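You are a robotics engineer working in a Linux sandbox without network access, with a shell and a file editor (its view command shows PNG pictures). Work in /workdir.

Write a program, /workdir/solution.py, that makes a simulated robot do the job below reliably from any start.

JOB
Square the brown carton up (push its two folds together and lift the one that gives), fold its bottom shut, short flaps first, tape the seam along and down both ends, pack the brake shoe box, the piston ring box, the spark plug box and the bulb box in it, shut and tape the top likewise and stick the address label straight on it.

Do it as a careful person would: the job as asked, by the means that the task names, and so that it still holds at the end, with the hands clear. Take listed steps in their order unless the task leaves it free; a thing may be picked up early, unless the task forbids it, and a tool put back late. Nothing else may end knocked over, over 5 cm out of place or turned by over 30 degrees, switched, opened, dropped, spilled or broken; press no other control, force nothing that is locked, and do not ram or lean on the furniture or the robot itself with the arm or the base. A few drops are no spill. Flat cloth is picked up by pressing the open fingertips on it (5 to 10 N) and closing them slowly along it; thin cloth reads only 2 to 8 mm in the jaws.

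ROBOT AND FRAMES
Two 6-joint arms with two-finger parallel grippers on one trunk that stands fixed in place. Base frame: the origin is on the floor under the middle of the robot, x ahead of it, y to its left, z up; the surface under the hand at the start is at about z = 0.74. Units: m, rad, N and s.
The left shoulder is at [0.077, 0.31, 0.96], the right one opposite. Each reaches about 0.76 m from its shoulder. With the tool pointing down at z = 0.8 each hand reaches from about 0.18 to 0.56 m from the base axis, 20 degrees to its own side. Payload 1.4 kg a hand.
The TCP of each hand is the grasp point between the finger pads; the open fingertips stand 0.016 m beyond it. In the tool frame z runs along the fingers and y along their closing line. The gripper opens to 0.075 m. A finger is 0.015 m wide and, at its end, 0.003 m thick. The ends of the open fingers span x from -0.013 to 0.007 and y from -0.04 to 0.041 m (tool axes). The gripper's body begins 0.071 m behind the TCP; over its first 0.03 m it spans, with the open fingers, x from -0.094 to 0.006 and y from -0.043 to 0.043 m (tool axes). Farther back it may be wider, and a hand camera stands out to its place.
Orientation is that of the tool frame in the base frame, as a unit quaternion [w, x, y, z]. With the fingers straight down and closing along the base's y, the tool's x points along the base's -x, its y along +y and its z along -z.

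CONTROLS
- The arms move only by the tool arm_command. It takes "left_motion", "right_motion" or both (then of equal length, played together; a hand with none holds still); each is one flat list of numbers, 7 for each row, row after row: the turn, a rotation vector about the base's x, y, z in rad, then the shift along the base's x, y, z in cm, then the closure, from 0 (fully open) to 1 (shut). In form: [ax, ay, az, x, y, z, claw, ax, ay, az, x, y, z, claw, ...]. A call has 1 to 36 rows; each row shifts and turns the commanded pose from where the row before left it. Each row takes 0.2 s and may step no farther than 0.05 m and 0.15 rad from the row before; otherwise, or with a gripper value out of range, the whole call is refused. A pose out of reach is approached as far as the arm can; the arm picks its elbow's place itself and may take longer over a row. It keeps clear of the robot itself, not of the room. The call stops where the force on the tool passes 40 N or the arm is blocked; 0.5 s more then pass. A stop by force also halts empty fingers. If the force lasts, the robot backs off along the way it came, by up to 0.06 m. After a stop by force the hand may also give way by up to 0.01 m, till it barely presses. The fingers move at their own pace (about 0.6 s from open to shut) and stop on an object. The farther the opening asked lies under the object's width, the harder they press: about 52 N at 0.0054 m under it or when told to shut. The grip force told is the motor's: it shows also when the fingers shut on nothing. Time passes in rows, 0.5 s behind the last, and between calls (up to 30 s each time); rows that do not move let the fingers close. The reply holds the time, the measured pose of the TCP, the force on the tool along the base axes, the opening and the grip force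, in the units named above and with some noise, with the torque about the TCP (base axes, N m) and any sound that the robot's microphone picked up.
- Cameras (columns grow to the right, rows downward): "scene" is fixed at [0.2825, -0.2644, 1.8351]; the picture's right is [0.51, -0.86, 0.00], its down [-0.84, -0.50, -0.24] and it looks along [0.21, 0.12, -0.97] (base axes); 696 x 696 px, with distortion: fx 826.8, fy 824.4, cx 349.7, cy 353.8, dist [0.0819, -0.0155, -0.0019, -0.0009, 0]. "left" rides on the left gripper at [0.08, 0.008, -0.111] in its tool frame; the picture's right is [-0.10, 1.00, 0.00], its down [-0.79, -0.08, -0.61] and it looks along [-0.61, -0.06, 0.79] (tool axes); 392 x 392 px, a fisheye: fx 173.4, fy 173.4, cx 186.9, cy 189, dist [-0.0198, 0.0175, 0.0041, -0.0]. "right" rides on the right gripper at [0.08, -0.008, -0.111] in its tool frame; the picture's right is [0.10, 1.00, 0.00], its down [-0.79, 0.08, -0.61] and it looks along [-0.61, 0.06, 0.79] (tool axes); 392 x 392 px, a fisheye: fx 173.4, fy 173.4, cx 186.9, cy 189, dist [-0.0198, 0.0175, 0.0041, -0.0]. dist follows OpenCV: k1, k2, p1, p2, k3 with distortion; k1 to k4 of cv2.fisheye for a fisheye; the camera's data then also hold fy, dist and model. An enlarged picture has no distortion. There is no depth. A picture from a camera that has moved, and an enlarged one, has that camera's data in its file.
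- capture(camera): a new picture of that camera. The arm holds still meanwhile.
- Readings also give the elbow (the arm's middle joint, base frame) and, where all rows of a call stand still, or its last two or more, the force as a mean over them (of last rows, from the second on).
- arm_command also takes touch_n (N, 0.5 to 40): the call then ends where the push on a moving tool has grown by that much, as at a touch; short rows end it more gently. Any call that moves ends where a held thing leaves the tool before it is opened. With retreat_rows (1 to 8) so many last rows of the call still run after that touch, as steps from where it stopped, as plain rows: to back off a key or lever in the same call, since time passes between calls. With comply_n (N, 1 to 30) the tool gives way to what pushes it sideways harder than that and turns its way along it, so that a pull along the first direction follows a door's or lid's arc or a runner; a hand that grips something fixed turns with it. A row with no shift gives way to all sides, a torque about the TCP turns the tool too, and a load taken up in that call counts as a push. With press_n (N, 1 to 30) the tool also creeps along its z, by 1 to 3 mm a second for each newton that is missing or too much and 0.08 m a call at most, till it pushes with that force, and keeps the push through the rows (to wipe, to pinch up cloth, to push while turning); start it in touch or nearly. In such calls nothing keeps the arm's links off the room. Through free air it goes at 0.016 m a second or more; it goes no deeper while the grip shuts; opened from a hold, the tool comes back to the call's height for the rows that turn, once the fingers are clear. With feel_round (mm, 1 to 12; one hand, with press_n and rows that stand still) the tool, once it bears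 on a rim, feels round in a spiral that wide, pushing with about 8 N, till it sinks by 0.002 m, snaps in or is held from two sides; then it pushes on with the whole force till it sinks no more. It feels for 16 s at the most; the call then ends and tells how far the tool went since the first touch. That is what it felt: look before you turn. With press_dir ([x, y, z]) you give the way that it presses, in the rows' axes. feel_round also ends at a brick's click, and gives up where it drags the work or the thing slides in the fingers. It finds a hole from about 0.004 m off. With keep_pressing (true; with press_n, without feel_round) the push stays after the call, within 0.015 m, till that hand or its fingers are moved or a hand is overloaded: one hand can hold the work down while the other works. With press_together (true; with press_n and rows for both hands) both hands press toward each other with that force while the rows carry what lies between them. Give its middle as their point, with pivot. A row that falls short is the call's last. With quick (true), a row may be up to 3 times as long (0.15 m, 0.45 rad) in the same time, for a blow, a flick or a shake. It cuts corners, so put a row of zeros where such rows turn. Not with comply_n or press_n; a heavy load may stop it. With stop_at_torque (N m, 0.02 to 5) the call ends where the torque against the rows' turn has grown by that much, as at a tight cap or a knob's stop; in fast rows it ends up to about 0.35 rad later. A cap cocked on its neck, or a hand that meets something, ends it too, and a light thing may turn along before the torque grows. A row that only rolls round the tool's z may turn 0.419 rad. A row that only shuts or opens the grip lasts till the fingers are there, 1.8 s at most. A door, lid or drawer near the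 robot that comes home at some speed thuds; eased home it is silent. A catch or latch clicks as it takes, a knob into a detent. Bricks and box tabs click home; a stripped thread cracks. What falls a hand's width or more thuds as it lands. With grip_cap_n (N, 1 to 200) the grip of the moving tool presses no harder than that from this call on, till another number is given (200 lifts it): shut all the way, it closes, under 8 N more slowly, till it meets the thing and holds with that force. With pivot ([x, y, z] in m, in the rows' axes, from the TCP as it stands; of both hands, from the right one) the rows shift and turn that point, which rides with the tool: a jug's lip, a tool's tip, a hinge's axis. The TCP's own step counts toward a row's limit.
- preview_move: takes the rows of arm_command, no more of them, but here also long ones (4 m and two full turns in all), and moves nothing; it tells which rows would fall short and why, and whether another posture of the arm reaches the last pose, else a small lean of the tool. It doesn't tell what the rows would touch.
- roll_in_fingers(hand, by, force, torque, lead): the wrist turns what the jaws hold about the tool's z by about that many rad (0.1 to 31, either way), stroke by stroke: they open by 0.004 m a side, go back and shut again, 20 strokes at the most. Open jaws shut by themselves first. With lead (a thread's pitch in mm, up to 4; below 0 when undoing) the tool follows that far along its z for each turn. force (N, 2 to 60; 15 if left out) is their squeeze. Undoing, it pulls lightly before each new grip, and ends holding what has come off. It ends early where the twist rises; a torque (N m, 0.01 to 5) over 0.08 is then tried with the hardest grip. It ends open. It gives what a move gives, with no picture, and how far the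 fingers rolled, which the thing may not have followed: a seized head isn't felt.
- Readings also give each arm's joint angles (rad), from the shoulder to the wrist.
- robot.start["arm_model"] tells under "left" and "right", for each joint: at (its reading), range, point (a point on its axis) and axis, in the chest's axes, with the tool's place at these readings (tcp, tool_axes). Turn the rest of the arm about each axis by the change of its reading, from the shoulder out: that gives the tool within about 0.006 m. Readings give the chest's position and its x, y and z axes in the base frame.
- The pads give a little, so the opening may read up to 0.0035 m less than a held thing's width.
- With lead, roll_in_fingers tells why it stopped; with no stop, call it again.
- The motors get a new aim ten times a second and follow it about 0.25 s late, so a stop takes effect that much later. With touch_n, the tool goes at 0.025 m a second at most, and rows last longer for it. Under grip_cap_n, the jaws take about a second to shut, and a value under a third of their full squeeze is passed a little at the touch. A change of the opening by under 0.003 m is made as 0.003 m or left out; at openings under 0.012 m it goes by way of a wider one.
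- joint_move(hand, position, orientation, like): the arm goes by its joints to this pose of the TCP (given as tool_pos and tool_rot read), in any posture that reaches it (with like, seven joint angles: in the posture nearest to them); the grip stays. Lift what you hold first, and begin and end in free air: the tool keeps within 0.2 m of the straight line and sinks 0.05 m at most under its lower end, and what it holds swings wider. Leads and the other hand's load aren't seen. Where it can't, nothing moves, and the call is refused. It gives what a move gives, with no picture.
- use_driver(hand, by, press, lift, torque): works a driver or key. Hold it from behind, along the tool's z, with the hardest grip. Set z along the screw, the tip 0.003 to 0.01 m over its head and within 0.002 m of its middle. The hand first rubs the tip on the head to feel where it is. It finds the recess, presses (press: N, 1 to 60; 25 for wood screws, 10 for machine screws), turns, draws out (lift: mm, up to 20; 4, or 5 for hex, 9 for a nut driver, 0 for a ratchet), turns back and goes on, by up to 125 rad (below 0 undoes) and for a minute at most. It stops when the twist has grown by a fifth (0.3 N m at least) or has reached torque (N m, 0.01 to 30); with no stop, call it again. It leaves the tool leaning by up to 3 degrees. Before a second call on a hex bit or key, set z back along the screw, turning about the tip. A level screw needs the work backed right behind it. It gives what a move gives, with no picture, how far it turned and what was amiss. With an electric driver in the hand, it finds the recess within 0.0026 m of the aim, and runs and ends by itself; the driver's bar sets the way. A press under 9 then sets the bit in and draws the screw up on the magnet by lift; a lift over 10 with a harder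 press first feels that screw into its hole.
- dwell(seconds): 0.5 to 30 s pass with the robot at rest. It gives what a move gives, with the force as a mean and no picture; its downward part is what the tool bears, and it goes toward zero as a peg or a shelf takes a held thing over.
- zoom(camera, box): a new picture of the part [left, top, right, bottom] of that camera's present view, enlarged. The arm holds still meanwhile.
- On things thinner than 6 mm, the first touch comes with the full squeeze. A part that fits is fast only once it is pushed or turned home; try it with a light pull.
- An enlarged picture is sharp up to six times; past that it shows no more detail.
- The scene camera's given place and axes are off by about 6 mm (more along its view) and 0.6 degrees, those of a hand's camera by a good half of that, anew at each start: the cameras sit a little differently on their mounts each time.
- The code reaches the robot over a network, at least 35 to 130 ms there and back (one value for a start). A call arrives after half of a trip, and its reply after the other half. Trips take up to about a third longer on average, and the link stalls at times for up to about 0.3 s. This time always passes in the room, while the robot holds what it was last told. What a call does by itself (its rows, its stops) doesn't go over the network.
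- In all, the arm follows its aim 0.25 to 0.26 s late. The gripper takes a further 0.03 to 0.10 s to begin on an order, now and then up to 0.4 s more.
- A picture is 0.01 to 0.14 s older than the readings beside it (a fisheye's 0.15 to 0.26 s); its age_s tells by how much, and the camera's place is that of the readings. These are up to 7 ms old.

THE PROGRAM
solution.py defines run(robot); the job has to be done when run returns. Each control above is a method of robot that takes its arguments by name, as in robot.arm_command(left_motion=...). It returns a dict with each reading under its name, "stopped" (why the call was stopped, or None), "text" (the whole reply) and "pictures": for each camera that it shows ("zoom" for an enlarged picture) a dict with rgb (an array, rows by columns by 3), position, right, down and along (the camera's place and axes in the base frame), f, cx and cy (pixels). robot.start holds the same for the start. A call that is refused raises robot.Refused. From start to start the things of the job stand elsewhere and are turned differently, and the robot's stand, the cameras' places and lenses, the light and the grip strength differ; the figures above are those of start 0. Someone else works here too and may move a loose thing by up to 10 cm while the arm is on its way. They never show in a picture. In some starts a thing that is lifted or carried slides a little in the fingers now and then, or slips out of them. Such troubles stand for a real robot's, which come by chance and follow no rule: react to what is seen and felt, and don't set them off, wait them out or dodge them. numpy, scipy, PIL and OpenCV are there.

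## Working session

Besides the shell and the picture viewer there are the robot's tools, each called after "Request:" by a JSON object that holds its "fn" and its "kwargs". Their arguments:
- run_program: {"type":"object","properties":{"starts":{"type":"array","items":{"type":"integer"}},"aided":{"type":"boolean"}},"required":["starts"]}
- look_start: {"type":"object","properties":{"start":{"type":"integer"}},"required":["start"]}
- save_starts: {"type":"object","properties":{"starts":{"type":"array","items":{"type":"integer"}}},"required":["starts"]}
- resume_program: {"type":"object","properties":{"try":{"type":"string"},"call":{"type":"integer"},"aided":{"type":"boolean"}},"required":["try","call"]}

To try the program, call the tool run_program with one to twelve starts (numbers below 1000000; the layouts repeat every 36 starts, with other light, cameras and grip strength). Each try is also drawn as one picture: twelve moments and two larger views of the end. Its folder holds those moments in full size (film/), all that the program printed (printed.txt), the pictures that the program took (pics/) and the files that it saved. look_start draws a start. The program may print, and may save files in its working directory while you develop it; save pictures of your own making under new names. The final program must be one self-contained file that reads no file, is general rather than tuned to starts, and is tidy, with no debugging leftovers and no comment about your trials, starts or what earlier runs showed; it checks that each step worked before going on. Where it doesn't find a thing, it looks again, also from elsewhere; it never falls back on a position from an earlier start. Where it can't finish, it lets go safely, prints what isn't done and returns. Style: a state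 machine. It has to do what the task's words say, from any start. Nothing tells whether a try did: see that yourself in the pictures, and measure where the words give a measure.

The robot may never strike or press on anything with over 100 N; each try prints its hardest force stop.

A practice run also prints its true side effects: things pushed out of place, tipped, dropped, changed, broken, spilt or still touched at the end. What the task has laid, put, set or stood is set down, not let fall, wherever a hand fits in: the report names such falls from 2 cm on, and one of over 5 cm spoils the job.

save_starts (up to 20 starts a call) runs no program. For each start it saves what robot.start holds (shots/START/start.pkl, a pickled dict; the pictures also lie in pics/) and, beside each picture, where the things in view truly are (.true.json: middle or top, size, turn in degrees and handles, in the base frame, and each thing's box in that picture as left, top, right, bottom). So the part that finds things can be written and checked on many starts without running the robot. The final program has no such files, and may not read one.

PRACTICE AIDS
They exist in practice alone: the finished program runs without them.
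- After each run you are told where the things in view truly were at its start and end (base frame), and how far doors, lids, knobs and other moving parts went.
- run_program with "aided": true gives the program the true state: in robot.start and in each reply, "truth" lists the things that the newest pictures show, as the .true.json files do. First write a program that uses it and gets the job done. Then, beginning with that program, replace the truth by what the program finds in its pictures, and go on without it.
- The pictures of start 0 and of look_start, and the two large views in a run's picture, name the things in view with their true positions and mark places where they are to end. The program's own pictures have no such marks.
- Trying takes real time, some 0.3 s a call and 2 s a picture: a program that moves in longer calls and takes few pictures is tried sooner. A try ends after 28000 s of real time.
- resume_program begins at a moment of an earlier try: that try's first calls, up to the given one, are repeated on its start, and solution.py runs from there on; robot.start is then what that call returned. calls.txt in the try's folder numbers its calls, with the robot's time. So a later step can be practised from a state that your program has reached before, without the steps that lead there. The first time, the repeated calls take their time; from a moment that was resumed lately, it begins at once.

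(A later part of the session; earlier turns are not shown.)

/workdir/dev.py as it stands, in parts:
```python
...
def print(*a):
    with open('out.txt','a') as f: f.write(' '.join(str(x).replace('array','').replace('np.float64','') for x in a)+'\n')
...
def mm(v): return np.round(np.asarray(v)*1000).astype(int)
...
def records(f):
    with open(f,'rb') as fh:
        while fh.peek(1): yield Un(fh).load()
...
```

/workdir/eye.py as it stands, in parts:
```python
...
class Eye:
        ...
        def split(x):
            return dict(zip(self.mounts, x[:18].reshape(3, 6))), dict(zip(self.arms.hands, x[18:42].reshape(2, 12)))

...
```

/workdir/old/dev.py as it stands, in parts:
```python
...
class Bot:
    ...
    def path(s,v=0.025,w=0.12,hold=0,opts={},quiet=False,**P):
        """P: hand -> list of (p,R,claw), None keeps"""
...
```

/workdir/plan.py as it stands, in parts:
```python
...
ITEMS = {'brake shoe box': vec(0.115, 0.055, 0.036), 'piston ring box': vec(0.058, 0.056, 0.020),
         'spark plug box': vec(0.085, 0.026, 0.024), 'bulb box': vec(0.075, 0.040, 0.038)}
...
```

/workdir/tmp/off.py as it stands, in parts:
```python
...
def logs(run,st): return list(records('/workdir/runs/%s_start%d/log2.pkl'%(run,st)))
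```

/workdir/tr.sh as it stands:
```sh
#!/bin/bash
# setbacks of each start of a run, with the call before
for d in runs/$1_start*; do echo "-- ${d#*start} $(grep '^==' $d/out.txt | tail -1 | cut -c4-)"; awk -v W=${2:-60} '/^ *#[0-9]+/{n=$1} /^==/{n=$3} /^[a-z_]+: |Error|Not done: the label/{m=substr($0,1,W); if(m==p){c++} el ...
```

Request:
{"fn": "run_program", "kwargs": {"starts": [39,40,41,43,44,46,48,49,52,55,56,58], "aided": true}}

```text
start 39: the program ran to its end; ended at 1962 s after 947 calls; force stops 3, the hardest at 40 N; side effects: none; picture: runs/116_start39/film.png
truly, at the start (base frame, m): brown carton middle [0.382, -0.17, 0.742], turned -86.0 degrees; brake shoe box middle [0.479, 0.163, 0.758], turned -109.0 degrees; brown carton inside top [0.338, -0.173, 0.828], turned -86.0 degrees; piston ring box middle [0.609, -0.161, 0.75], turned -147.0 degrees; spark plug box middle [0.359, 0.049, 0.752], turned 133.0 degrees; bulb box middle [0.262, 0.055, 0.759], turned 141.0 degrees; address label middle [0.602, 0.047, 0.815], turned -107.0 degrees; brown carton back bottom flap middle [0.299, -0.345, 0.752], turned to 0.0 degrees (shut 90.0, open 0.0); brown carton front bottom flap middle [0.289, -0.176, 0.742], turned to 0.0 degrees (shut 90.0, open 0.0); brown carton left bottom flap middle [0.291, -0.141, 0.749], turned to 0.0 degrees (shut 90.0, open 0.0); brown carton back wall middle [0.393, -0.34, 0.752], turned to 178.0 degrees (shut 90.0, open 0.0); brown carton left wall middle [0.38, -0.135, 0.749], turned to 2.0 degrees (shut 90.0, open 0.0); brown carton back top flap middle [0.487, -0.334, 0.752], turned to 0.0 degrees (shut 90.0, open 0.0); brown carton front top flap middle [0.476, -0.164, 0.742], turned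 to 0.0 degrees (shut 90.0, open 0.0); brown carton left top flap middle [0.47, -0.129, 0.749], turned to 0.0 degrees (shut 90.0, open 0.0); label feeder middle [0.627, 0.04, 0.777], turned -107.0 degrees
truly, at the end (base frame, m): brown carton middle [0.47, -0.052, 0.792], turned -69.0 degrees; bulb box middle [0.358, -0.088, 0.784], turned -70.0 degrees; address label middle [0.35, -0.103, 0.845], turned -160.0 degrees; red tape gun middle [0.52, -0.617, 0.769], turned 27.0 degrees; brown carton right top flap middle [0.418, -0.159, 0.839], turned to 89.9 degrees (shut 90.0, open 0.0); brown carton right wall middle [0.434, -0.199, 0.792], turned to 88.8 degrees (shut 90.0, open 0.0); brown carton back wall middle [0.31, -0.118, 0.792], turned to 91.2 degrees (shut 90.0, open 0.0); brown carton back top flap middle [0.35, -0.102, 0.843], turned to 90.1 degrees (shut 90.0, open 0.0)
truly, parts that move: brown carton back bottom flap turns from 90 (shut) to 0 (open) degrees: 0 at the start, -7.9 to 90.3 on the way, 90 at the end; brown carton front bottom flap turns from 90 (shut) to 0 (open) degrees: 0 at the start, 0 to 90.3 on the way, 90 at the end; brown carton left bottom flap turns from 90 (shut) to 0 (open) degrees: 0 at the start, 0 to 126 on the way, 89.7 at the end; brown carton back wall turns from 90 (shut) to 0 (open) degrees: 178 at the start, 45 to 178 on the way, 91.2 at the end; brown carton left wall turns from 90 (shut) to 0 (open) degrees: 2 at the start, 2 to 135 on the way, 88.8 at the end; brown carton back top flap turns from 90 (shut) to 0 (open) degrees: 0 at the start, -6.5 to 90.3 on the way, 90.1 at the end; brown carton front top flap turns from 90 (shut) to 0 (open) degrees: 0 at the start, -1.9 to 90.3 on the way, 90.2 at the end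; brown carton left top flap turns from 90 (shut) to 0 (open) degrees: 0 at the start, 0 to 106.7 on the way, 89.9 at the end

start 40: the program ran to its end; ended at 1601 s after 730 calls; force stops 0; side effects: none; picture: runs/116_start40/film.png
truly, at the start (base frame, m): brown carton middle [0.457, -0.213, 0.742], turned -92.0 degrees; brake shoe box middle [0.376, 0.072, 0.758], turned -15.0 degrees; brown carton inside top [0.412, -0.211, 0.828], turned -92.0 degrees; piston ring box middle [0.5, 0.205, 0.75], turned 160.0 degrees; spark plug box middle [0.338, -0.047, 0.752], turned 73.0 degrees; bulb box middle [0.641, -0.126, 0.759], turned 129.0 degrees; address label middle [0.692, 0.062, 0.815], turned -102.0 degrees; brown carton front bottom flap middle [0.363, -0.209, 0.742], turned to 0.0 degrees (shut 90.0, open 0.0); brown carton left bottom flap middle [0.369, -0.174, 0.749], turned to 0.0 degrees (shut 90.0, open 0.0); brown carton back bottom flap middle [0.356, -0.379, 0.752], turned to 0.0 degrees (shut 90.0, open 0.0); brown carton left wall middle [0.458, -0.178, 0.749], turned to 2.0 degrees (shut 90.0, open 0.0); brown carton back wall middle [0.45, -0.383, 0.752], turned to 178.0 degrees (shut 90.0, open 0.0); brown carton left top flap middle [0.548, -0.182, 0.749], turned to 0.0 degrees (shut 90.0, open 0.0); brown carton front top flap middle [0.551, -0.217, 0.742], turned to 0.0 degrees (shut 90.0, open 0.0); brown carton back top flap middle [0.544, -0.387, 0.752], turned to 0.0 degrees (shut 90.0, open 0.0)
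truly, at the end (base frame, m): brown carton middle [0.473, -0.041, 0.792], turned -69.0 degrees; bulb box middle [0.362, -0.083, 0.784], turned 109.0 degrees; address label middle [0.358, -0.093, 0.845], turned -159.0 degrees; red tape gun middle [0.464, -0.639, 0.769], turned 21.0 degrees; brown carton right top flap middle [0.42, -0.149, 0.839], turned to 89.8 degrees (shut 90.0, open 0.0); brown carton right wall middle [0.437, -0.189, 0.792], turned to 87.8 degrees (shut 90.0, open 0.0); brown carton back wall middle [0.314, -0.109, 0.792], turned to 92.2 degrees (shut 90.0, open 0.0); brown carton back top flap middle [0.354, -0.093, 0.843], turned to 90.1 degrees (shut 90.0, open 0.0)
truly, parts that move: brown carton front bottom flap turns from 90 (shut) to 0 (open) degrees: 0 at the start, -3.2 to 90.3 on the way, 90 at the end; brown carton left bottom flap turns from 90 (shut) to 0 (open) degrees: 0 at the start, 0 to 123.5 on the way, 89.7 at the end; brown carton back bottom flap turns from 90 (shut) to 0 (open) degrees: 0 at the start, -7.1 to 90.3 on the way, 90 at the end; brown carton left wall turns from 90 (shut) to 0 (open) degrees: 2 at the start, 2 to 135 on the way, 87.8 at the end; brown carton back wall turns from 90 (shut) to 0 (open) degrees: 178 at the start, 45 to 178 on the way, 92.2 at the end; brown carton left top flap turns from 90 (shut) to 0 (open) degrees: 0 at the start, 0 to 105.5 on the way, 89.8 at the end; brown carton front top flap turns from 90 (shut) to 0 (open) degrees: 0 at the start, -1.9 to 90.3 on the way, 90.1 at the end; brown carton back top flap turns from 90 (shut) to 0 (open) degrees: 0 at the start, -7.7 to 90.3 on the way, 90.1 at the end

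start 41: the program ran to its end; ended at 1698 s after 818 calls; force stops 0; side effects: none; picture: runs/116_start41/film.png
truly, at the start (base frame, m): brown carton middle [0.421, -0.185, 0.742], turned -73.0 degrees; brake shoe box middle [0.348, 0.091, 0.758], turned 85.0 degrees; brown carton inside top [0.378, -0.198, 0.828], turned -73.0 degrees; piston ring box middle [0.448, 0.144, 0.75], turned 130.0 degrees; spark plug box middle [0.444, 0.058, 0.752], turned -4.0 degrees; bulb box middle [0.555, 0.011, 0.759], turned -56.0 degrees; address label middle [0.548, 0.243, 0.815], turned -83.0 degrees; brown carton left bottom flap middle [0.325, -0.178, 0.749], turned to 0.0 degrees (shut 90.0, open 0.0); brown carton front bottom flap middle [0.331, -0.213, 0.742], turned to 0.0 degrees (shut 90.0, open 0.0); brown carton left wall middle [0.411, -0.152, 0.749], turned to 2.0 degrees (shut 90.0, open 0.0); brown carton left top flap middle [0.497, -0.125, 0.749], turned to 0.0 degrees (shut 90.0, open 0.0); brown carton front top flap middle [0.511, -0.158, 0.742], turned to 0.0 degrees (shut 90.0, open 0.0); brown carton back bottom flap middle [0.381, -0.375, 0.752], turned to 0.0 degrees (shut 90.0, open 0.0); brown carton back wall middle [0.471, -0.348, 0.752], turned to 178.0 degrees (shut 90.0, open 0.0); brown carton back top flap middle [0.561, -0.32, 0.752], turned to 0.0 degrees (shut 90.0, open 0.0); label feeder middle [0.574, 0.246, 0.777], turned -83.0 degrees
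truly, at the end (base frame, m): brown carton middle [0.464, -0.055, 0.792], turned -72.0 degrees; bulb box middle [0.354, -0.094, 0.784], turned 101.0 degrees; address label middle [0.345, -0.104, 0.845], turned -163.0 degrees; brown carton right wall middle [0.42, -0.201, 0.792], turned to 87.8 degrees (shut 90.0, open 0.0); brown carton right top flap middle [0.405, -0.161, 0.839], turned to 89.8 degrees (shut 90.0, open 0.0); red tape gun middle [0.527, -0.562, 0.769], turned -3.0 degrees; brown carton back top flap middle [0.342, -0.102, 0.843], turned to 90.0 degrees (shut 90.0, open 0.0); brown carton back wall middle [0.301, -0.115, 0.792], turned to 92.2 degrees (shut 90.0, open 0.0)
truly, parts that move: brown carton left bottom flap turns from 90 (shut) to 0 (open) degrees: 0 at the start, 0 to 129.7 on the way, 89.7 at the end; brown carton front bottom flap turns from 90 (shut) to 0 (open) degrees: 0 at the start, -2.1 to 90.3 on the way, 90.2 at the end; brown carton left wall turns from 90 (shut) to 0 (open) degrees: 2 at the start, 2 to 135 on the way, 87.8 at the end; brown carton left top flap turns from 90 (shut) to 0 (open) degrees: 0 at the start, 0 to 105.3 on the way, 89.8 at the end; brown carton front top flap turns from 90 (shut) to 0 (open) degrees: 0 at the start, -4.5 to 90.3 on the way, 90.1 at the end; brown carton back bottom flap turns from 90 (shut) to 0 (open) degrees: 0 at the start, -7.8 to 90.3 on the way, 90 at the end; brown carton back wall turns from 90 (shut) to 0 (open) degrees: 178 at the start, 45 to 178 on the way, 92.2 at the end; brown carton back top flap turns from 90 (shut) to 0 (open) degrees: 0 at the start, -8.1 to 90.3 on the way, 90 at the end

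start 43: the program ran to its end; ended at 1576 s after 738 calls; force stops 0; side effects: none; picture: runs/116_start43/film.png
truly, at the start (base frame, m): brown carton middle [0.503, -0.095, 0.742], turned -85.0 degrees; brake shoe box middle [0.454, 0.259, 0.758], turned 78.0 degrees; brown carton inside top [0.459, -0.099, 0.828], turned -85.0 degrees; piston ring box middle [0.651, 0.1, 0.75], turned 107.0 degrees; spark plug box middle [0.567, 0.127, 0.752], turned -77.0 degrees; bulb box middle [0.583, 0.226, 0.759], turned 141.0 degrees; address label middle [0.763, 0.221, 0.815], turned -119.0 degrees; brown carton left bottom flap middle [0.41, -0.068, 0.749], turned to 0.0 degrees (shut 90.0, open 0.0); brown carton front bottom flap middle [0.41, -0.104, 0.742], turned to 0.0 degrees (shut 90.0, open 0.0); brown carton back bottom flap middle [0.425, -0.273, 0.752], turned to 0.0 degrees (shut 90.0, open 0.0); brown carton left wall middle [0.5, -0.06, 0.749], turned to 2.0 degrees (shut 90.0, open 0.0); brown carton back wall middle [0.519, -0.264, 0.752], turned to 178.0 degrees (shut 90.0, open 0.0); brown carton left top flap middle [0.589, -0.052, 0.749], turned to 0.0 degrees (shut 90.0, open 0.0); brown carton front top flap middle [0.597, -0.086, 0.742], turned to 0.0 degrees (shut 90.0, open 0.0); brown carton back top flap middle [0.612, -0.256, 0.752], turned to 0.0 degrees (shut 90.0, open 0.0)
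truly, at the end (base frame, m): brown carton middle [0.522, -0.014, 0.792], turned -73.0 degrees; brake shoe box middle [0.471, -0.016, 0.765], turned 107.0 degrees; bulb box middle [0.399, -0.051, 0.784], turned -73.0 degrees; address label middle [0.405, -0.059, 0.845], turned -162.0 degrees
truly, parts that move: brown carton left bottom flap turns from 90 (shut) to 0 (open) degrees: 0 at the start, 0 to 127.7 on the way, 89.7 at the end; brown carton front bottom flap turns from 90 (shut) to 0 (open) degrees: 0 at the start, -4.1 to 90.3 on the way, 90 at the end; brown carton back bottom flap turns from 90 (shut) to 0 (open) degrees: 0 at the start, -7.6 to 90.3 on the way, 90 at the end; brown carton left wall turns from 90 (shut) to 0 (open) degrees: 2 at the start, 2 to 135 on the way, 88.3 at the end; brown carton back wall turns from 90 (shut) to 0 (open) degrees: 178 at the start, 45 to 178 on the way, 91.7 at the end; brown carton left top flap turns from 90 (shut) to 0 (open) degrees: 0 at the start, 0 to 106.1 on the way, 89.9 at the end; brown carton front top flap turns from 90 (shut) to 0 (open) degrees: 0 at the start, -3.7 to 90.3 on the way, 90.2 at the end; brown carton back top flap turns from 90 (shut) to 0 (open) degrees: 0 at the start, -8 to 90.3 on the way, 90.1 at the end

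start 44: the program ran to its end; ended at 2354 s after 1163 calls; force stops 0; side effects: none; picture: runs/116_start44/film.png
truly, at the start (base frame, m): brown carton middle [0.323, -0.132, 0.742], turned -86.0 degrees; brake shoe box middle [0.281, 0.149, 0.758], turned 123.0 degrees; brown carton inside top [0.278, -0.135, 0.828], turned -86.0 degrees; piston ring box middle [0.446, 0.167, 0.75], turned -174.0 degrees; spark plug box middle [0.58, 0.018, 0.752], turned -55.0 degrees; bulb box middle [0.41, 0.064, 0.759], turned 72.0 degrees; address label middle [0.603, 0.218, 0.815], turned -107.0 degrees; brown carton left wall middle [0.32, -0.097, 0.749], turned to 2.0 degrees (shut 90.0, open 0.0); brown carton back wall middle [0.335, -0.301, 0.752], turned to 178.0 degrees (shut 90.0, open 0.0); brown carton front top flap middle [0.416, -0.125, 0.742], turned to 0.0 degrees (shut 90.0, open 0.0); brown carton left top flap middle [0.41, -0.09, 0.749], turned to 0.0 degrees (shut 90.0, open 0.0); brown carton back top flap middle [0.428, -0.294, 0.752], turned to 0.0 degrees (shut 90.0, open 0.0); brown carton front bottom flap middle [0.229, -0.139, 0.742], turned to 0.0 degrees (shut 90.0, open 0.0); brown carton left bottom flap middle [0.23, -0.103, 0.749], turned to 0.0 degrees (shut 90.0, open 0.0); brown carton back bottom flap middle [0.241, -0.308, 0.752], turned to 0.0 degrees (shut 90.0, open 0.0); red tape gun middle [0.447, -0.564, 0.769], turned -3.0 degrees
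truly, at the end (base frame, m): brown carton middle [0.454, -0.039, 0.792], turned -69.0 degrees; bulb box middle [0.347, -0.092, 0.783], turned 108.0 degrees; address label middle [0.339, -0.083, 0.845], turned -159.0 degrees; red tape gun middle [0.451, -0.565, 0.769], turned -2.0 degrees; brown carton right top flap middle [0.401, -0.147, 0.839], turned to 90.0 degrees (shut 90.0, open 0.0); brown carton right wall middle [0.418, -0.187, 0.792], turned to 87.9 degrees (shut 90.0, open 0.0); brown carton back top flap middle [0.335, -0.091, 0.843], turned to 90.0 degrees (shut 90.0, open 0.0); brown carton back wall middle [0.294, -0.106, 0.792], turned to 92.1 degrees (shut 90.0, open 0.0)
truly, parts that move: brown carton left wall turns from 90 (shut) to 0 (open) degrees: 2 at the start, 2 to 135 on the way, 87.9 at the end; brown carton back wall turns from 90 (shut) to 0 (open) degrees: 178 at the start, 45 to 178 on the way, 92.1 at the end; brown carton front top flap turns from 90 (shut) to 0 (open) degrees: 0 at the start, -5.9 to 90.4 on the way, 90.2 at the end; brown carton left top flap turns from 90 (shut) to 0 (open) degrees: 0 at the start, 0 to 110.8 on the way, 90 at the end; brown carton back top flap turns from 90 (shut) to 0 (open) degrees: 0 at the start, -8.8 to 90.3 on the way, 90 at the end; brown carton front bottom flap turns from 90 (shut) to 0 (open) degrees: 0 at the start, 0 to 90.3 on the way, 90 at the end; brown carton left bottom flap turns from 90 (shut) to 0 (open) degrees: 0 at the start, 0 to 125.5 on the way, 89.7 at the end; brown carton back bottom flap turns from 90 (shut) to 0 (open) degrees: 0 at the start, -7.9 to 90.3 on the way, 90 at the end

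start 46: the program ran to its end; ended at 1714 s after 806 calls; force stops 1, the hardest at 40 N; side effects: none; picture: runs/116_start46/film.png
truly, at the start (base frame, m): brown carton middle [0.4, -0.215, 0.742], turned -90.0 degrees; brake shoe box middle [0.279, 0.111, 0.758], turned -106.0 degrees; brown carton inside top [0.355, -0.215, 0.828], turned -90.0 degrees; piston ring box middle [0.457, 0.172, 0.75], turned -83.0 degrees; spark plug box middle [0.553, -0.05, 0.752], turned -141.0 degrees; bulb box middle [0.384, -0.035, 0.759], turned 98.0 degrees; address label middle [0.585, 0.1, 0.815], turned -90.0 degrees; brown carton left bottom flap middle [0.31, -0.18, 0.749], turned to 0.0 degrees (shut 90.0, open 0.0); brown carton front bottom flap middle [0.306, -0.215, 0.742], turned to 0.0 degrees (shut 90.0, open 0.0); brown carton left wall middle [0.4, -0.18, 0.749], turned to 2.0 degrees (shut 90.0, open 0.0); brown carton back bottom flap middle [0.306, -0.385, 0.752], turned to 0.0 degrees (shut 90.0, open 0.0); brown carton back wall middle [0.4, -0.385, 0.752], turned to 178.0 degrees (shut 90.0, open 0.0); brown carton left top flap middle [0.49, -0.18, 0.749], turned to 0.0 degrees (shut 90.0, open 0.0); brown carton front top flap middle [0.494, -0.215, 0.742], turned to 0.0 degrees (shut 90.0, open 0.0); brown carton back top flap middle [0.494, -0.385, 0.752], turned to 0.0 degrees (shut 90.0, open 0.0)
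truly, at the end (base frame, m): brown carton middle [0.467, -0.033, 0.792], turned -67.0 degrees; bulb box middle [0.354, -0.083, 0.783], turned -69.0 degrees; address label middle [0.352, -0.091, 0.845], turned -158.0 degrees; red tape gun middle [0.435, -0.648, 0.769], turned 10.0 degrees; brown carton right top flap middle [0.419, -0.141, 0.839], turned to 90.0 degrees (shut 90.0, open 0.0); brown carton right wall middle [0.436, -0.181, 0.792], turned to 89.1 degrees (shut 90.0, open 0.0); brown carton back wall middle [0.309, -0.104, 0.792], turned to 90.9 degrees (shut 90.0, open 0.0)
truly, parts that move: brown carton left bottom flap turns from 90 (shut) to 0 (open) degrees: 0 at the start, 0 to 125.7 on the way, 89.7 at the end; brown carton front bottom flap turns from 90 (shut) to 0 (open) degrees: 0 at the start, 0 to 90.3 on the way, 90 at the end; brown carton left wall turns from 90 (shut) to 0 (open) degrees: 2 at the start, 2 to 135 on the way, 89.1 at the end; brown carton back bottom flap turns from 90 (shut) to 0 (open) degrees: 0 at the start, -7.8 to 90.3 on the way, 90 at the end; brown carton back wall turns from 90 (shut) to 0 (open) degrees: 178 at the start, 45 to 178 on the way, 90.9 at the end; brown carton left top flap turns from 90 (shut) to 0 (open) degrees: 0 at the start, 0 to 110.8 on the way, 90 at the end; brown carton front top flap turns from 90 (shut) to 0 (open) degrees: 0 at the start, -4.6 to 90.3 on the way, 90.2 at the end; brown carton back top flap turns from 90 (shut) to 0 (open) degrees: 0 at the start, -8.7 to 90.3 on the way, 90.1 at the end

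start 48: the program ran to its end; ended at 1908 s after 904 calls; force stops 0; side effects: none; picture: runs/116_start48/film.png
truly, at the start (base frame, m): brown carton middle [0.5, -0.115, 0.742], turned -90.0 degrees; brake shoe box middle [0.38, 0.074, 0.758], turned 109.0 degrees; brown carton inside top [0.455, -0.115, 0.828], turned -90.0 degrees; piston ring box middle [0.58, 0.234, 0.75], turned -22.0 degrees; spark plug box middle [0.658, 0.078, 0.752], turned -166.0 degrees; bulb box middle [0.525, 0.084, 0.759], turned -37.0 degrees; address label middle [0.685, 0.2, 0.815], turned -90.0 degrees; brown carton front bottom flap middle [0.406, -0.115, 0.742], turned to 0.0 degrees (shut 90.0, open 0.0); brown carton left bottom flap middle [0.41, -0.08, 0.749], turned to 0.0 degrees (shut 90.0, open 0.0); brown carton back bottom flap middle [0.406, -0.285, 0.752], turned to 0.0 degrees (shut 90.0, open 0.0); brown carton left wall middle [0.5, -0.08, 0.749], turned to 2.0 degrees (shut 90.0, open 0.0); brown carton back wall middle [0.5, -0.285, 0.752], turned to 178.0 degrees (shut 90.0, open 0.0); brown carton left top flap middle [0.59, -0.08, 0.749], turned to 0.0 degrees (shut 90.0, open 0.0); brown carton front top flap middle [0.594, -0.115, 0.742], turned to 0.0 degrees (shut 90.0, open 0.0); brown carton back top flap middle [0.594, -0.285, 0.752], turned to 0.0 degrees (shut 90.0, open 0.0)
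truly, at the end (base frame, m): brown carton middle [0.494, -0.043, 0.792], turned -68.0 degrees; address label middle [0.376, -0.099, 0.845], turned -159.0 degrees; red tape gun middle [0.534, -0.549, 0.769], turned 11.0 degrees; brown carton right top flap middle [0.442, -0.151, 0.839], turned to 89.9 degrees (shut 90.0, open 0.0); brown carton right wall middle [0.459, -0.191, 0.792], turned to 88.1 degrees (shut 90.0, open 0.0)
truly, parts that move: brown carton front bottom flap turns from 90 (shut) to 0 (open) degrees: 0 at the start, -4.2 to 90.3 on the way, 90 at the end; brown carton left bottom flap turns from 90 (shut) to 0 (open) degrees: 0 at the start, 0 to 128 on the way, 89.7 at the end; brown carton back bottom flap turns from 90 (shut) to 0 (open) degrees: 0 at the start, -7.2 to 90.3 on the way, 90 at the end; brown carton left wall turns from 90 (shut) to 0 (open) degrees: 2 at the start, 2 to 135 on the way, 88.1 at the end; brown carton back wall turns from 90 (shut) to 0 (open) degrees: 178 at the start, 45 to 178 on the way, 91.9 at the end; brown carton left top flap turns from 90 (shut) to 0 (open) degrees: 0 at the start, 0 to 107.6 on the way, 89.9 at the end; brown carton front top flap turns from 90 (shut) to 0 (open) degrees: 0 at the start, -1.8 to 90.3 on the way, 90.2 at the end; brown carton back top flap turns from 90 (shut) to 0 (open) degrees: 0 at the start, -8.1 to 90.3 on the way, 90.1 at the end

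start 49: the program ran to its end; ended at 1794 s after 839 calls; force stops 0; side effects: none; picture: runs/116_start49/film.png
truly, at the start (base frame, m): brown carton middle [0.357, -0.195, 0.742], turned -95.0 degrees; brake shoe box middle [0.272, 0.045, 0.758], turned -64.0 degrees; brown carton inside top [0.312, -0.192, 0.828], turned -95.0 degrees; piston ring box middle [0.501, 0.106, 0.75], turned -41.0 degrees; spark plug box middle [0.398, -0.008, 0.752], turned -145.0 degrees; bulb box middle [0.619, -0.012, 0.759], turned 46.0 degrees; address label middle [0.626, 0.175, 0.815], turned -122.0 degrees; brown carton left wall middle [0.36, -0.16, 0.749], turned to 2.0 degrees (shut 90.0, open 0.0); brown carton left bottom flap middle [0.27, -0.153, 0.749], turned to 0.0 degrees (shut 90.0, open 0.0); brown carton front bottom flap middle [0.263, -0.188, 0.742], turned to 0.0 degrees (shut 90.0, open 0.0); brown carton left top flap middle [0.449, -0.168, 0.749], turned to 0.0 degrees (shut 90.0, open 0.0); brown carton front top flap middle [0.45, -0.203, 0.742], turned to 0.0 degrees (shut 90.0, open 0.0); brown carton back wall middle [0.343, -0.365, 0.752], turned to 178.0 degrees (shut 90.0, open 0.0); brown carton back bottom flap middle [0.25, -0.357, 0.752], turned to 0.0 degrees (shut 90.0, open 0.0); brown carton back top flap middle [0.437, -0.372, 0.752], turned to 0.0 degrees (shut 90.0, open 0.0); red tape gun middle [0.445, -0.559, 0.769], turned 3.0 degrees
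truly, at the end (base frame, m): brown carton middle [0.475, -0.042, 0.792], turned -68.0 degrees; bulb box middle [0.364, -0.075, 0.785], turned -71.0 degrees; address label middle [0.36, -0.098, 0.845], turned -159.0 degrees; red tape gun middle [0.448, -0.56, 0.769], turned 4.0 degrees; brown carton right top flap middle [0.424, -0.15, 0.839], turned to 89.9 degrees (shut 90.0, open 0.0); brown carton right wall middle [0.441, -0.189, 0.792], turned to 88.8 degrees (shut 90.0, open 0.0); brown carton back wall middle [0.315, -0.11, 0.792], turned to 91.2 degrees (shut 90.0, open 0.0); brown carton back top flap middle [0.355, -0.094, 0.843], turned to 90.0 degrees (shut 90.0, open 0.0)
truly, parts that move: brown carton left wall turns from 90 (shut) to 0 (open) degrees: 2 at the start, 2 to 135 on the way, 88.8 at the end; brown carton left bottom flap turns from 90 (shut) to 0 (open) degrees: 0 at the start, 0 to 129.2 on the way, 89.7 at the end; brown carton front bottom flap turns from 90 (shut) to 0 (open) degrees: 0 at the start, -0.4 to 90.3 on the way, 90 at the end; brown carton left top flap turns from 90 (shut) to 0 (open) degrees: 0 at the start, 0 to 106.9 on the way, 89.9 at the end; brown carton front top flap turns from 90 (shut) to 0 (open) degrees: 0 at the start, -3.1 to 90.3 on the way, 90.2 at the end; brown carton back wall turns from 90 (shut) to 0 (open) degrees: 178 at the start, 45 to 178 on the way, 91.2 at the end; brown carton back bottom flap turns from 90 (shut) to 0 (open) degrees: 0 at the start, -6.7 to 90.3 on the way, 90 at the end; brown carton back top flap turns from 90 (shut) to 0 (open) degrees: 0 at the start, -8.7 to 90.3 on the way, 90 at the end

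start 52: the program ran to its end; ended at 1704 s after 818 calls; force stops 0; side effects: none; picture: runs/116_start52/film.png
truly, at the start (base frame, m): brown carton middle [0.426, -0.169, 0.742], turned -88.0 degrees; brake shoe box middle [0.294, 0.071, 0.758], turned -92.0 degrees; brown carton inside top [0.381, -0.171, 0.828], turned -88.0 degrees; piston ring box middle [0.432, 0.193, 0.75], turned -143.0 degrees; spark plug box middle [0.52, 0.027, 0.752], turned -176.0 degrees; bulb box middle [0.41, 0.039, 0.759], turned 80.0 degrees; address label middle [0.607, 0.228, 0.815], turned -126.0 degrees; brown carton front bottom flap middle [0.332, -0.173, 0.742], turned to 0.0 degrees (shut 90.0, open 0.0); brown carton left bottom flap middle [0.334, -0.137, 0.749], turned to 0.0 degrees (shut 90.0, open 0.0); brown carton left wall middle [0.424, -0.134, 0.749], turned to 2.0 degrees (shut 90.0, open 0.0); brown carton back bottom flap middle [0.339, -0.342, 0.752], turned to 0.0 degrees (shut 90.0, open 0.0); brown carton back wall middle [0.433, -0.339, 0.752], turned to 178.0 degrees (shut 90.0, open 0.0); brown carton left top flap middle [0.514, -0.13, 0.749], turned to 0.0 degrees (shut 90.0, open 0.0); brown carton front top flap middle [0.52, -0.165, 0.742], turned to 0.0 degrees (shut 90.0, open 0.0); brown carton back top flap middle [0.527, -0.335, 0.752], turned to 0.0 degrees (shut 90.0, open 0.0); red tape gun middle [0.51, -0.52, 0.769], turned 8.0 degrees
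truly, at the end (base frame, m): brown carton middle [0.464, -0.055, 0.792], turned -72.0 degrees; bulb box middle [0.356, -0.085, 0.784], turned -75.0 degrees; address label middle [0.348, -0.098, 0.845], turned -162.0 degrees; red tape gun middle [0.521, -0.531, 0.769], turned 9.0 degrees; brown carton right wall middle [0.418, -0.2, 0.792], turned to 88.3 degrees (shut 90.0, open 0.0); brown carton right top flap middle [0.404, -0.159, 0.839], turned to 89.9 degrees (shut 90.0, open 0.0); brown carton back top flap middle [0.341, -0.099, 0.843], turned to 90.1 degrees (shut 90.0, open 0.0); brown carton back wall middle [0.3, -0.112, 0.792], turned to 91.7 degrees (shut 90.0, open 0.0)
truly, parts that move: brown carton front bottom flap turns from 90 (shut) to 0 (open) degrees: 0 at the start, 0 to 90.3 on the way, 90 at the end; brown carton left bottom flap turns from 90 (shut) to 0 (open) degrees: 0 at the start, 0 to 126.3 on the way, 89.7 at the end; brown carton left wall turns from 90 (shut) to 0 (open) degrees: 2 at the start, 2 to 135 on the way, 88.3 at the end; brown carton back bottom flap turns from 90 (shut) to 0 (open) degrees: 0 at the start, -7.7 to 90.3 on the way, 90 at the end; brown carton back wall turns from 90 (shut) to 0 (open) degrees: 178 at the start, 45 to 178 on the way, 91.7 at the end; brown carton left top flap turns from 90 (shut) to 0 (open) degrees: 0 at the start, 0 to 104.2 on the way, 89.9 at the end; brown carton front top flap turns from 90 (shut) to 0 (open) degrees: 0 at the start, -2.3 to 90.3 on the way, 90.2 at the end; brown carton back top flap turns from 90 (shut) to 0 (open) degrees: 0 at the start, -8.7 to 90.3 on the way, 90.1 at the end

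start 55: the program ran to its end; ended at 1616 s after 770 calls; force stops 0; side effects: none; picture: runs/116_start55/film.png
truly, at the start (base frame, m): brake shoe box middle [0.394, 0.043, 0.758], turned 18.0 degrees; brown carton inside top [0.459, -0.143, 0.828], turned -108.0 degrees; piston ring box middle [0.506, 0.188, 0.75], turned -170.0 degrees; spark plug box middle [0.511, 0.067, 0.752], turned -124.0 degrees; bulb box middle [0.637, 0.014, 0.759], turned -178.0 degrees; address label middle [0.657, 0.213, 0.815], turned -102.0 degrees; brown carton back bottom flap middle [0.358, -0.288, 0.752], turned to 0.0 degrees (shut 90.0, open 0.0); brown carton front bottom flap middle [0.412, -0.127, 0.742], turned to 0.0 degrees (shut 90.0, open 0.0); brown carton left bottom flap middle [0.427, -0.095, 0.749], turned to 0.0 degrees (shut 90.0, open 0.0); brown carton right bottom flap middle [0.351, -0.323, 0.745], turned to -0.0 degrees (shut 90.0, open 0.0); brown carton back wall middle [0.448, -0.318, 0.752], turned to 178.0 degrees (shut 90.0, open 0.0); brown carton left wall middle [0.512, -0.123, 0.749], turned to 2.0 degrees (shut 90.0, open 0.0); brown carton back top flap middle [0.537, -0.347, 0.752], turned to 0.0 degrees (shut 90.0, open 0.0); brown carton front top flap middle [0.59, -0.186, 0.742], turned to 0.0 degrees (shut 90.0, open 0.0); brown carton left top flap middle [0.597, -0.151, 0.749], turned to 0.0 degrees (shut 90.0, open 0.0)
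truly, at the end (base frame, m): brown carton middle [0.492, -0.033, 0.792], turned -70.0 degrees; bulb box middle [0.379, -0.074, 0.784], turned -72.0 degrees; address label middle [0.375, -0.086, 0.845], turned -160.0 degrees; brown carton right top flap middle [0.437, -0.14, 0.839], turned to 89.9 degrees (shut 90.0, open 0.0); brown carton right wall middle [0.453, -0.18, 0.792], turned to 87.8 degrees (shut 90.0, open 0.0)
truly, parts that move: brown carton back bottom flap turns from 90 (shut) to 0 (open) degrees: 0 at the start, -7.4 to 90.3 on the way, 90 at the end; brown carton front bottom flap turns from 90 (shut) to 0 (open) degrees: 0 at the start, 0 to 90.3 on the way, 90 at the end; brown carton left bottom flap turns from 90 (shut) to 0 (open) degrees: 0 at the start, 0 to 127.2 on the way, 89.7 at the end; brown carton right bottom flap turns from 90 (shut) to 0 (open) degrees: -0 at the start, -0 to 124.8 on the way, 89.7 at the end; brown carton back wall turns from 90 (shut) to 0 (open) degrees: 178 at the start, 45 to 178 on the way, 92.2 at the end; brown carton left wall turns from 90 (shut) to 0 (open) degrees: 2 at the start, 2 to 135 on the way, 87.8 at the end; brown carton back top flap turns from 90 (shut) to 0 (open) degrees: 0 at the start, -7.9 to 90.3 on the way, 90.1 at the end; brown carton front top flap turns from 90 (shut) to 0 (open) degrees: 0 at the start, -5.7 to 90.3 on the way, 90.2 at the end

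start 56: the program ran to its end; ended at 2305 s after 1138 calls; force stops 1, the hardest at 40 N; side effects: none; picture: runs/116_start56/film.png
truly, at the start (base frame, m): brake shoe box middle [0.313, 0.063, 0.758], turned -77.0 degrees; brown carton inside top [0.405, -0.165, 0.828], turned -90.0 degrees; piston ring box middle [0.407, 0.212, 0.75], turned 168.0 degrees; spark plug box middle [0.509, 0.239, 0.752], turned 155.0 degrees; bulb box middle [0.638, -0.043, 0.759], turned 2.0 degrees; address label middle [0.635, 0.15, 0.815], turned -90.0 degrees; brown carton left bottom flap middle [0.36, -0.13, 0.749], turned to 0.0 degrees (shut 90.0, open 0.0); brown carton front bottom flap middle [0.356, -0.165, 0.742], turned to 0.0 degrees (shut 90.0, open 0.0); brown carton left wall middle [0.45, -0.13, 0.749], turned to 2.0 degrees (shut 90.0, open 0.0); brown carton back bottom flap middle [0.356, -0.335, 0.752], turned to 0.0 degrees (shut 90.0, open 0.0); brown carton left top flap middle [0.54, -0.13, 0.749], turned to 0.0 degrees (shut 90.0, open 0.0); brown carton back wall middle [0.45, -0.335, 0.752], turned to 178.0 degrees (shut 90.0, open 0.0); brown carton front top flap middle [0.544, -0.165, 0.742], turned to 0.0 degrees (shut 90.0, open 0.0); label feeder middle [0.661, 0.15, 0.777], turned -90.0 degrees; brown carton back top flap middle [0.544, -0.335, 0.752], turned to 0.0 degrees (shut 90.0, open 0.0)
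truly, at the end (base frame, m): brown carton middle [0.373, -0.151, 0.792], turned 108.0 degrees; piston ring box middle [0.49, -0.116, 0.754], turned -159.0 degrees; bulb box middle [0.489, -0.097, 0.783], turned -69.0 degrees; address label middle [0.635, 0.15, 0.815], turned -90.0 degrees; red tape gun middle [0.42, -0.509, 0.769], turned 44.0 degrees; brown carton front top flap middle [0.406, -0.14, 0.869], turned to 53.3 degrees (shut 90.0, open 0.0); brown carton left top flap middle [0.479, -0.197, 0.84], turned to 88.6 degrees (shut 90.0, open 0.0); brown carton left wall middle [0.493, -0.238, 0.792], turned to 88.5 degrees (shut 90.0, open 0.0)
truly, parts that move: brown carton left bottom flap turns from 90 (shut) to 0 (open) degrees: 0 at the start, 0 to 125.3 on the way, 89.7 at the end; brown carton front bottom flap turns from 90 (shut) to 0 (open) degrees: 0 at the start, 0 to 90.3 on the way, 90 at the end; brown carton left wall turns from 90 (shut) to 0 (open) degrees: 2 at the start, 2 to 135 on the way, 88.5 at the end; brown carton back bottom flap turns from 90 (shut) to 0 (open) degrees: 0 at the start, -8.2 to 90.3 on the way, 90 at the end; brown carton left top flap turns from 90 (shut) to 0 (open) degrees: 0 at the start, 0 to 110.5 on the way, 88.6 at the end; brown carton back wall turns from 90 (shut) to 0 (open) degrees: 178 at the start, 45 to 178 on the way, 91.5 at the end; brown carton front top flap turns from 90 (shut) to 0 (open) degrees: 0 at the start, -4.2 to 90.9 on the way, 53.3 at the end; brown carton back top flap turns from 90 (shut) to 0 (open) degrees: 0 at the start, -8.9 to 90.3 on the way, 53 at the end

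start 58: the program ran to its end; ended at 469 s after 289 calls; force stops 0; side effects: none; picture: runs/116_start58/film.png
truly, at the start (base frame, m): brown carton middle [0.45, -0.265, 0.742], turned -90.0 degrees; brake shoe box middle [0.4, -0.064, 0.758], turned -180.0 degrees; brown carton inside top [0.405, -0.265, 0.828], turned -90.0 degrees; piston ring box middle [0.426, 0.069, 0.75], turned -83.0 degrees; spark plug box middle [0.296, -0.049, 0.752], turned 80.0 degrees; bulb box middle [0.652, -0.07, 0.759], turned -166.0 degrees; address label middle [0.635, 0.05, 0.815], turned -90.0 degrees; brown carton front bottom flap middle [0.356, -0.265, 0.742], turned to 0.0 degrees (shut 90.0, open 0.0); brown carton left bottom flap middle [0.36, -0.23, 0.749], turned to 0.0 degrees (shut 90.0, open 0.0); brown carton left wall middle [0.45, -0.23, 0.749], turned to 2.0 degrees (shut 90.0, open 0.0); brown carton back bottom flap middle [0.356, -0.435, 0.752], turned to 0.0 degrees (shut 90.0, open 0.0); brown carton back wall middle [0.45, -0.435, 0.752], turned to 178.0 degrees (shut 90.0, open 0.0); brown carton left top flap middle [0.54, -0.23, 0.749], turned to 0.0 degrees (shut 90.0, open 0.0); brown carton front top flap middle [0.544, -0.265, 0.742], turned to 0.0 degrees (shut 90.0, open 0.0); brown carton back top flap middle [0.544, -0.435, 0.752], turned to 0.0 degrees (shut 90.0, open 0.0)
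truly, at the end (base frame, m): brown carton middle [0.45, -0.265, 0.742], turned -90.0 degrees; brake shoe box middle [0.437, 0.258, 0.782], turned 174.0 degrees; brown carton inside top [0.405, -0.265, 0.828], turned -90.0 degrees; piston ring box middle [0.419, 0.168, 0.75], turned -21.0 degrees; bulb box middle [0.652, -0.07, 0.759], turned -166.0 degrees; address label middle [0.635, 0.05, 0.815], turned -90.0 degrees; brown carton back bottom flap middle [0.356, -0.435, 0.752], turned to 0.0 degrees (shut 90.0, open 0.0); brown carton right bottom flap middle [0.36, -0.47, 0.745], turned to -0.0 degrees (shut 90.0, open 0.0); brown carton back wall middle [0.45, -0.435, 0.752], turned to 178.0 degrees (shut 90.0, open 0.0); brown carton front bottom flap middle [0.356, -0.265, 0.742], turned to 0.0 degrees (shut 90.0, open 0.0); brown carton left bottom flap middle [0.36, -0.23, 0.749], turned to 0.0 degrees (shut 90.0, open 0.0); brown carton back top flap middle [0.544, -0.435, 0.752], turned to 0.0 degrees (shut 90.0, open 0.0); red tape gun middle [0.484, -0.696, 0.769], turned 10.0 degrees; brown carton left wall middle [0.45, -0.23, 0.749], turned to 2.0 degrees (shut 90.0, open 0.0)
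truly, parts that move: brown carton front bottom flap turns from 90 (shut) to 0 (open) degrees: 0 at the start, 0 to 0 on the way, 0 at the end; brown carton left bottom flap turns from 90 (shut) to 0 (open) degrees: 0 at the start, 0 to 0 on the way, 0 at the end; brown carton left wall turns from 90 (shut) to 0 (open) degrees: 2 at the start, 2 to 2 on the way, 2 at the end; brown carton back bottom flap turns from 90 (shut) to 0 (open) degrees: 0 at the start, 0 to 0 on the way, 0 at the end; brown carton back wall turns from 90 (shut) to 0 (open) degrees: 178 at the start, 178 to 178 on the way, 178 at the end; brown carton left top flap turns from 90 (shut) to 0 (open) degrees: 0 at the start, 0 to 0 on the way, 0 at the end; brown carton front top flap turns from 90 (shut) to 0 (open) degrees: 0 at the start, 0 to 0 on the way, 0 at the end; brown carton back top flap turns from 90 (shut) to 0 (open) degrees: 0 at the start, 0 to 0 on the way, 0 at the end
```

```bash
cd /workdir && ./tr.sh 116 70; cat runs/116_start58/out.txt | cut -c1-200 | head -60
```

```text
-- 39 end #947 t1962
#268 tape: a move was cut short: stopped in row 11 (right hand): held t; #284 tape: a move was cut short: stopped in row 17 (right hand): force ; #465 right_up: an aim lies beyond joints of left arm; #543 pack: a move was cut short: stopped in row 3 (left hand): held thi x2; #830 gun_back: a move was cut short: stopped in row 4 (right hand): hel; #878 label: a move was cut short: stopped in row 2 (left hand): force o x2
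-- 40 end #730 t1600
-- 41 end #818 t1698
-- 43 end #738 t1576
-- 44 end #1163 t2354
#238 tape: tape does not take x2; #761 long_flaps: flap is not in hand x2; #861 tape: tape does not take
-- 46 end #806 t1714
#649 turn: carton does not turn; #759 label: a move was cut short: stopped in row 2 (left hand): force o
-- 48 end #904 t1908
#326 turn: a move was cut short: stopped in row 3 (left hand): held thi; #736 tape: a move was cut short: stopped in row 15 (right hand): held t
-- 49 end #839 t1794
#786 label: label is still on its feeder
-- 52 end #818 t1704
#298 tape: a move was cut short: stopped in row 5 (right hand): held th
-- 55 end #770 t1616
-- 56 long_flaps #1138 t2305 r83
#75 clear: a move was cut short: stopped in row 6 (left hand): held th; #175 square: carton does not stay square; #367 tape: a move was cut short: stopped in row 5 (right hand): held th; #391 tape: a move was cut short: stopped in row 14 (right hand): force ; #472 tape: a move was cut short: stopped in row 9 (right hand): held th; #527 tape: a move was cut short: stopped in row 1 (right hand): held th; #873 tape: tape does not take; #977 tape: a move was cut short: stopped in row 4 (right hand): held th; #989 long_flaps: left hand does not hold both long flaps down x3; #1106 long_flaps: flap is not in hand x2
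-- 58 clear #289 t468 r15
#64 clear: spark plug box is nowhere to be seen x5
== calibrate #0 t0 r0
 #3 T[ 457 -262] y1 2 q1.0 1.0 e[7 3] 1 C [ 450 -350  747] y-0 p90 th2 
 #60 T[ 457 -262] y1 2 q1.0 1.0 e[7 3] 1 C [ 450 -350  747] y-0 p90 th2 
  cal ['label', 'carton'] 6 n19 worst 0.6 off [-2 -1] edges [256 306]
== survey #60 t96 r6
 #61 T[ 449 -268] y1 2 q1.0 1.0 e[-1 -3] 1 C [ 450 -350  747] y-0 p90 th2 
 #64 gun 0 [ 489 -697] e[ 5 -1] 1
== clear #64 t134 r7
clear: the spark plug box is nowhere to be seen
 #157 T[ 449 -270] y0 2 q0.7 1.0 e[-1 -5] 1 C [ 450 -350  747] y-0 p90 th2 
== clear #157 t292 r11
clear: the spark plug box is nowhere to be seen
 #190 T[ 449 -270] y1 2 q0.7 1.0 e[-1 -5] 1 C [ 450 -350  747] y-0 p90 th2 
== clear #190 t336 r12
clear: the spark plug box is nowhere to be seen
 #223 T[ 449 -270] y1 2 q0.7 1.0 e[-1 -5] 1 C [ 450 -350  747] y-0 p90 th2 
== clear #223 t380 r13
clear: the spark plug box is nowhere to be seen
 #256 T[ 449 -270] y1 2 q0.7 1.0 e[-1 -5] 1 C [ 450 -350  747] y-0 p90 th2 
== clear #256 t424 r14
clear: the spark plug box is nowhere to be seen
 #289 T[ 449 -270] y1 2 q0.7 1.0 e[-1 -5] 1 C [ 450 -350  747] y-0 p90 th2 
== clear #289 t468 r15
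```

```bash
cd /workdir && cat tmp/off.py; cat lk.py; python3 - <<'E'
import sys; sys.path.insert(0,'/workdir/tmp')
from off import *
last={}
for l in logs(116,58):
    s=[]
    for k in ITEMS:
        if k in l['T']:
            c=mm(l['T'][k]['centre'])
            if k not in last or abs(c-last[k]).max()>8: s.append('%s %s y%.0f'%(k.split()[0],c,l['T'][k]['yaw'])); last[k]=c
    if s: print(l['n'],l['job']['held'] and l['job']['held'][:2],*s)
E
```

```text
"""offline helpers"""
import sys; sys.path.insert(0,'/workdir')
from dev import *
from builtins import print
import json,time,warnings; warnings.simplefilter('ignore')
class Bot:
    def __init__(s,start): s.start=start; s.pic=None
    def capture(s,camera): return {'pictures':{camera:s.pic or s.start['pictures'][camera]}}
    def zoom(s,camera,box): return {'pictures':{'zoom':s.pic}}
def eye_for(n):
    st=pickle.load(open('/workdir/shots/%d/start.pkl'%n,'rb')); st.pop('text',None); a=Arms(Bot(st)); return Eye(a)
def truth(n,cam='scene'): return {t['name']:t for t in json.load(open('/workdir/shots/%d/pics/000_%s.true.json'%(n,cam)))['things']}
SF=pickle.load(open('/workdir/tmp/scenefit.pkl','rb'))
def true_mount(e,n):
    x=SF[n]; x=x[0] if isinstance(x,tuple) else x; R=e.scene.R; e.mounts['scene']=np.r_[R.T@x[:3],R.T@x[3:6]]
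def replay(e,r,hand=None):
    for h,q,w,c in zip(e.arms.hands,r['q'],r['w'],r['carried']): h.q,h.width,h.carried=q,w,c
    e.arms.robot.pic={**r['pic'],'rgb':cv2.imdecode(r['pic']['rgb'],1)}
    return e.view(hand and getattr(e.arms,hand))
def draw(view,blocks,k=1,colour=(0,255,0),im=None):
    if im is None: im=cv2.resize(np.clip(view.rgb*(1-0.3*view.hidden[...,None])+30*view.hidden[...,None]*np.array([1,0,1]),0,255).astype(np.uint8)[...,::-1],None,fx=k,fy=k)
    for b in blocks:
        for a,c in corners(b)[RIDGES]:
            cv2.polylines(im,[np.int32(((view.lens.project(np.linspace(a,c,6))+0.5)*k-0.5)*16)],False,colour,1,cv2.LINE_AA,4)
    return im
def sheet(ims,cols,size,f='/workdir/tmp/a.png'):
    ims=[cv2.resize(i,(size,size),interpolation=cv2.INTER_AREA) for i in ims]
    while len(ims)%cols: ims.append(ims[0]*0)
    cv2.imwrite(f,np.vstack([np.hstack(ims[i:i+cols]) for i in range(0,len(ims),cols)]))
def restore(st,r):
    e=eye_for(st%36); e.mounts,e.edges=r['mounts'],r['edges']; e.arms.wait=lambda t:None
    for h,d in zip(e.arms.hands,r['flaws']): h.offsets,h.base,h.stance=d
    return e,replay(e,r,r['hand'])
def look(run,st,n): return min(records('/workdir/runs/%s_start%d/looks.pkl'%(run,st)),key=lambda r:abs(r['n']-n))
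def logs(run,st): return list(records('/workdir/runs/%s_start%d/log2.pkl'%(run,st)))
"""lk.py SIZE COLS RUN:START:n,n,n ... : montage of recorded looks with the fitted carton"""
import sys; sys.path.insert(0,'/workdir/tmp')
from off import *
ims=[]
for arg in sys.argv[3:]:
    run,st,ns=arg.split(':'); d='/workdir/runs/%s_start%s'%(run,st); ns=[int(n) for n in ns.split(',')]
    fits={f['n']:f for f in records(d+'/fits.pkl')} if os.path.exists(d+'/fits.pkl') else {}
    rs=list(records(d+'/looks.pkl'))
    for n in ns:
        r=min(rs,key=lambda r:abs(r['n']-n)); e,v=restore(int(st),r); f=fits.get(r['n'])
        im=draw(v,f['found'].blocks() if f and f['found'] else [],k=1 if v.shape[0]>500 else 2); cv2.putText(im,'%s #%d'%(st,r['n']),(10,30),0,1,(255,255,255),2); ims.append(im)
sheet(ims,int(sys.argv[2]),int(sys.argv[1]))
0 None brake [400 -64 758] y-180 piston [426  69 750] y-83 spark [296 -49 752] y80 bulb [652 -70 759] y-166
74 ('left', 'spark plug box') spark [297 -51 820] y72
75 ('left', 'spark plug box') spark [437 258 806] y173
76 ('left', 'spark plug box') spark [436 257 763] y173
77 ('left', 'spark plug box') spark [437 257 752] y173
93 ('left', 'piston ring box') piston [427  69 818] y-83
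94 ('left', 'piston ring box') piston [417 170 804] y-22
95 ('left', 'piston ring box') piston [419 168 762] y-21
96 ('left', 'piston ring box') piston [419 168 750] y-21
118 ('left', 'brake shoe box') brake [403 -66 829] y-179
119 ('left', 'brake shoe box') brake [435 258 813] y175
120 ('left', 'brake shoe box') brake [436 259 782] y174
```

```bash
cd /workdir && python3 - <<'E'
import sys; sys.path.insert(0,'/workdir/tmp')
from off import *
last={}
for l in logs(116,58):
    s=[]
    for k in ITEMS:
        if k in l['job']['things']:
            c=mm(l['job']['things'][k].centre)
            if k not in last or abs(c-last[k]).max()>5: s.append('%s %s'%(k.split()[0],c)); last[k]=c
    if s: print(l['n'],*s)
rs=[r for r in records('runs/116_start58/looks.pkl') if 70<r['n']<118]
print([(r['n'],r['hand']) for r in rs])
E
python3 lk.py 520 3 116:58:80,86,101,104,108,112
```

```text
62 brake [398 -65 758] piston [423  69 750] spark [294 -50 752] bulb [649 -70 759]
79 spark [435 255 752]
98 piston [415 168 750]
123 brake [435 255 758]
126 brake [440 262 758]
[(81, None), (89, 'left'), (100, None), (109, 'left')]
```

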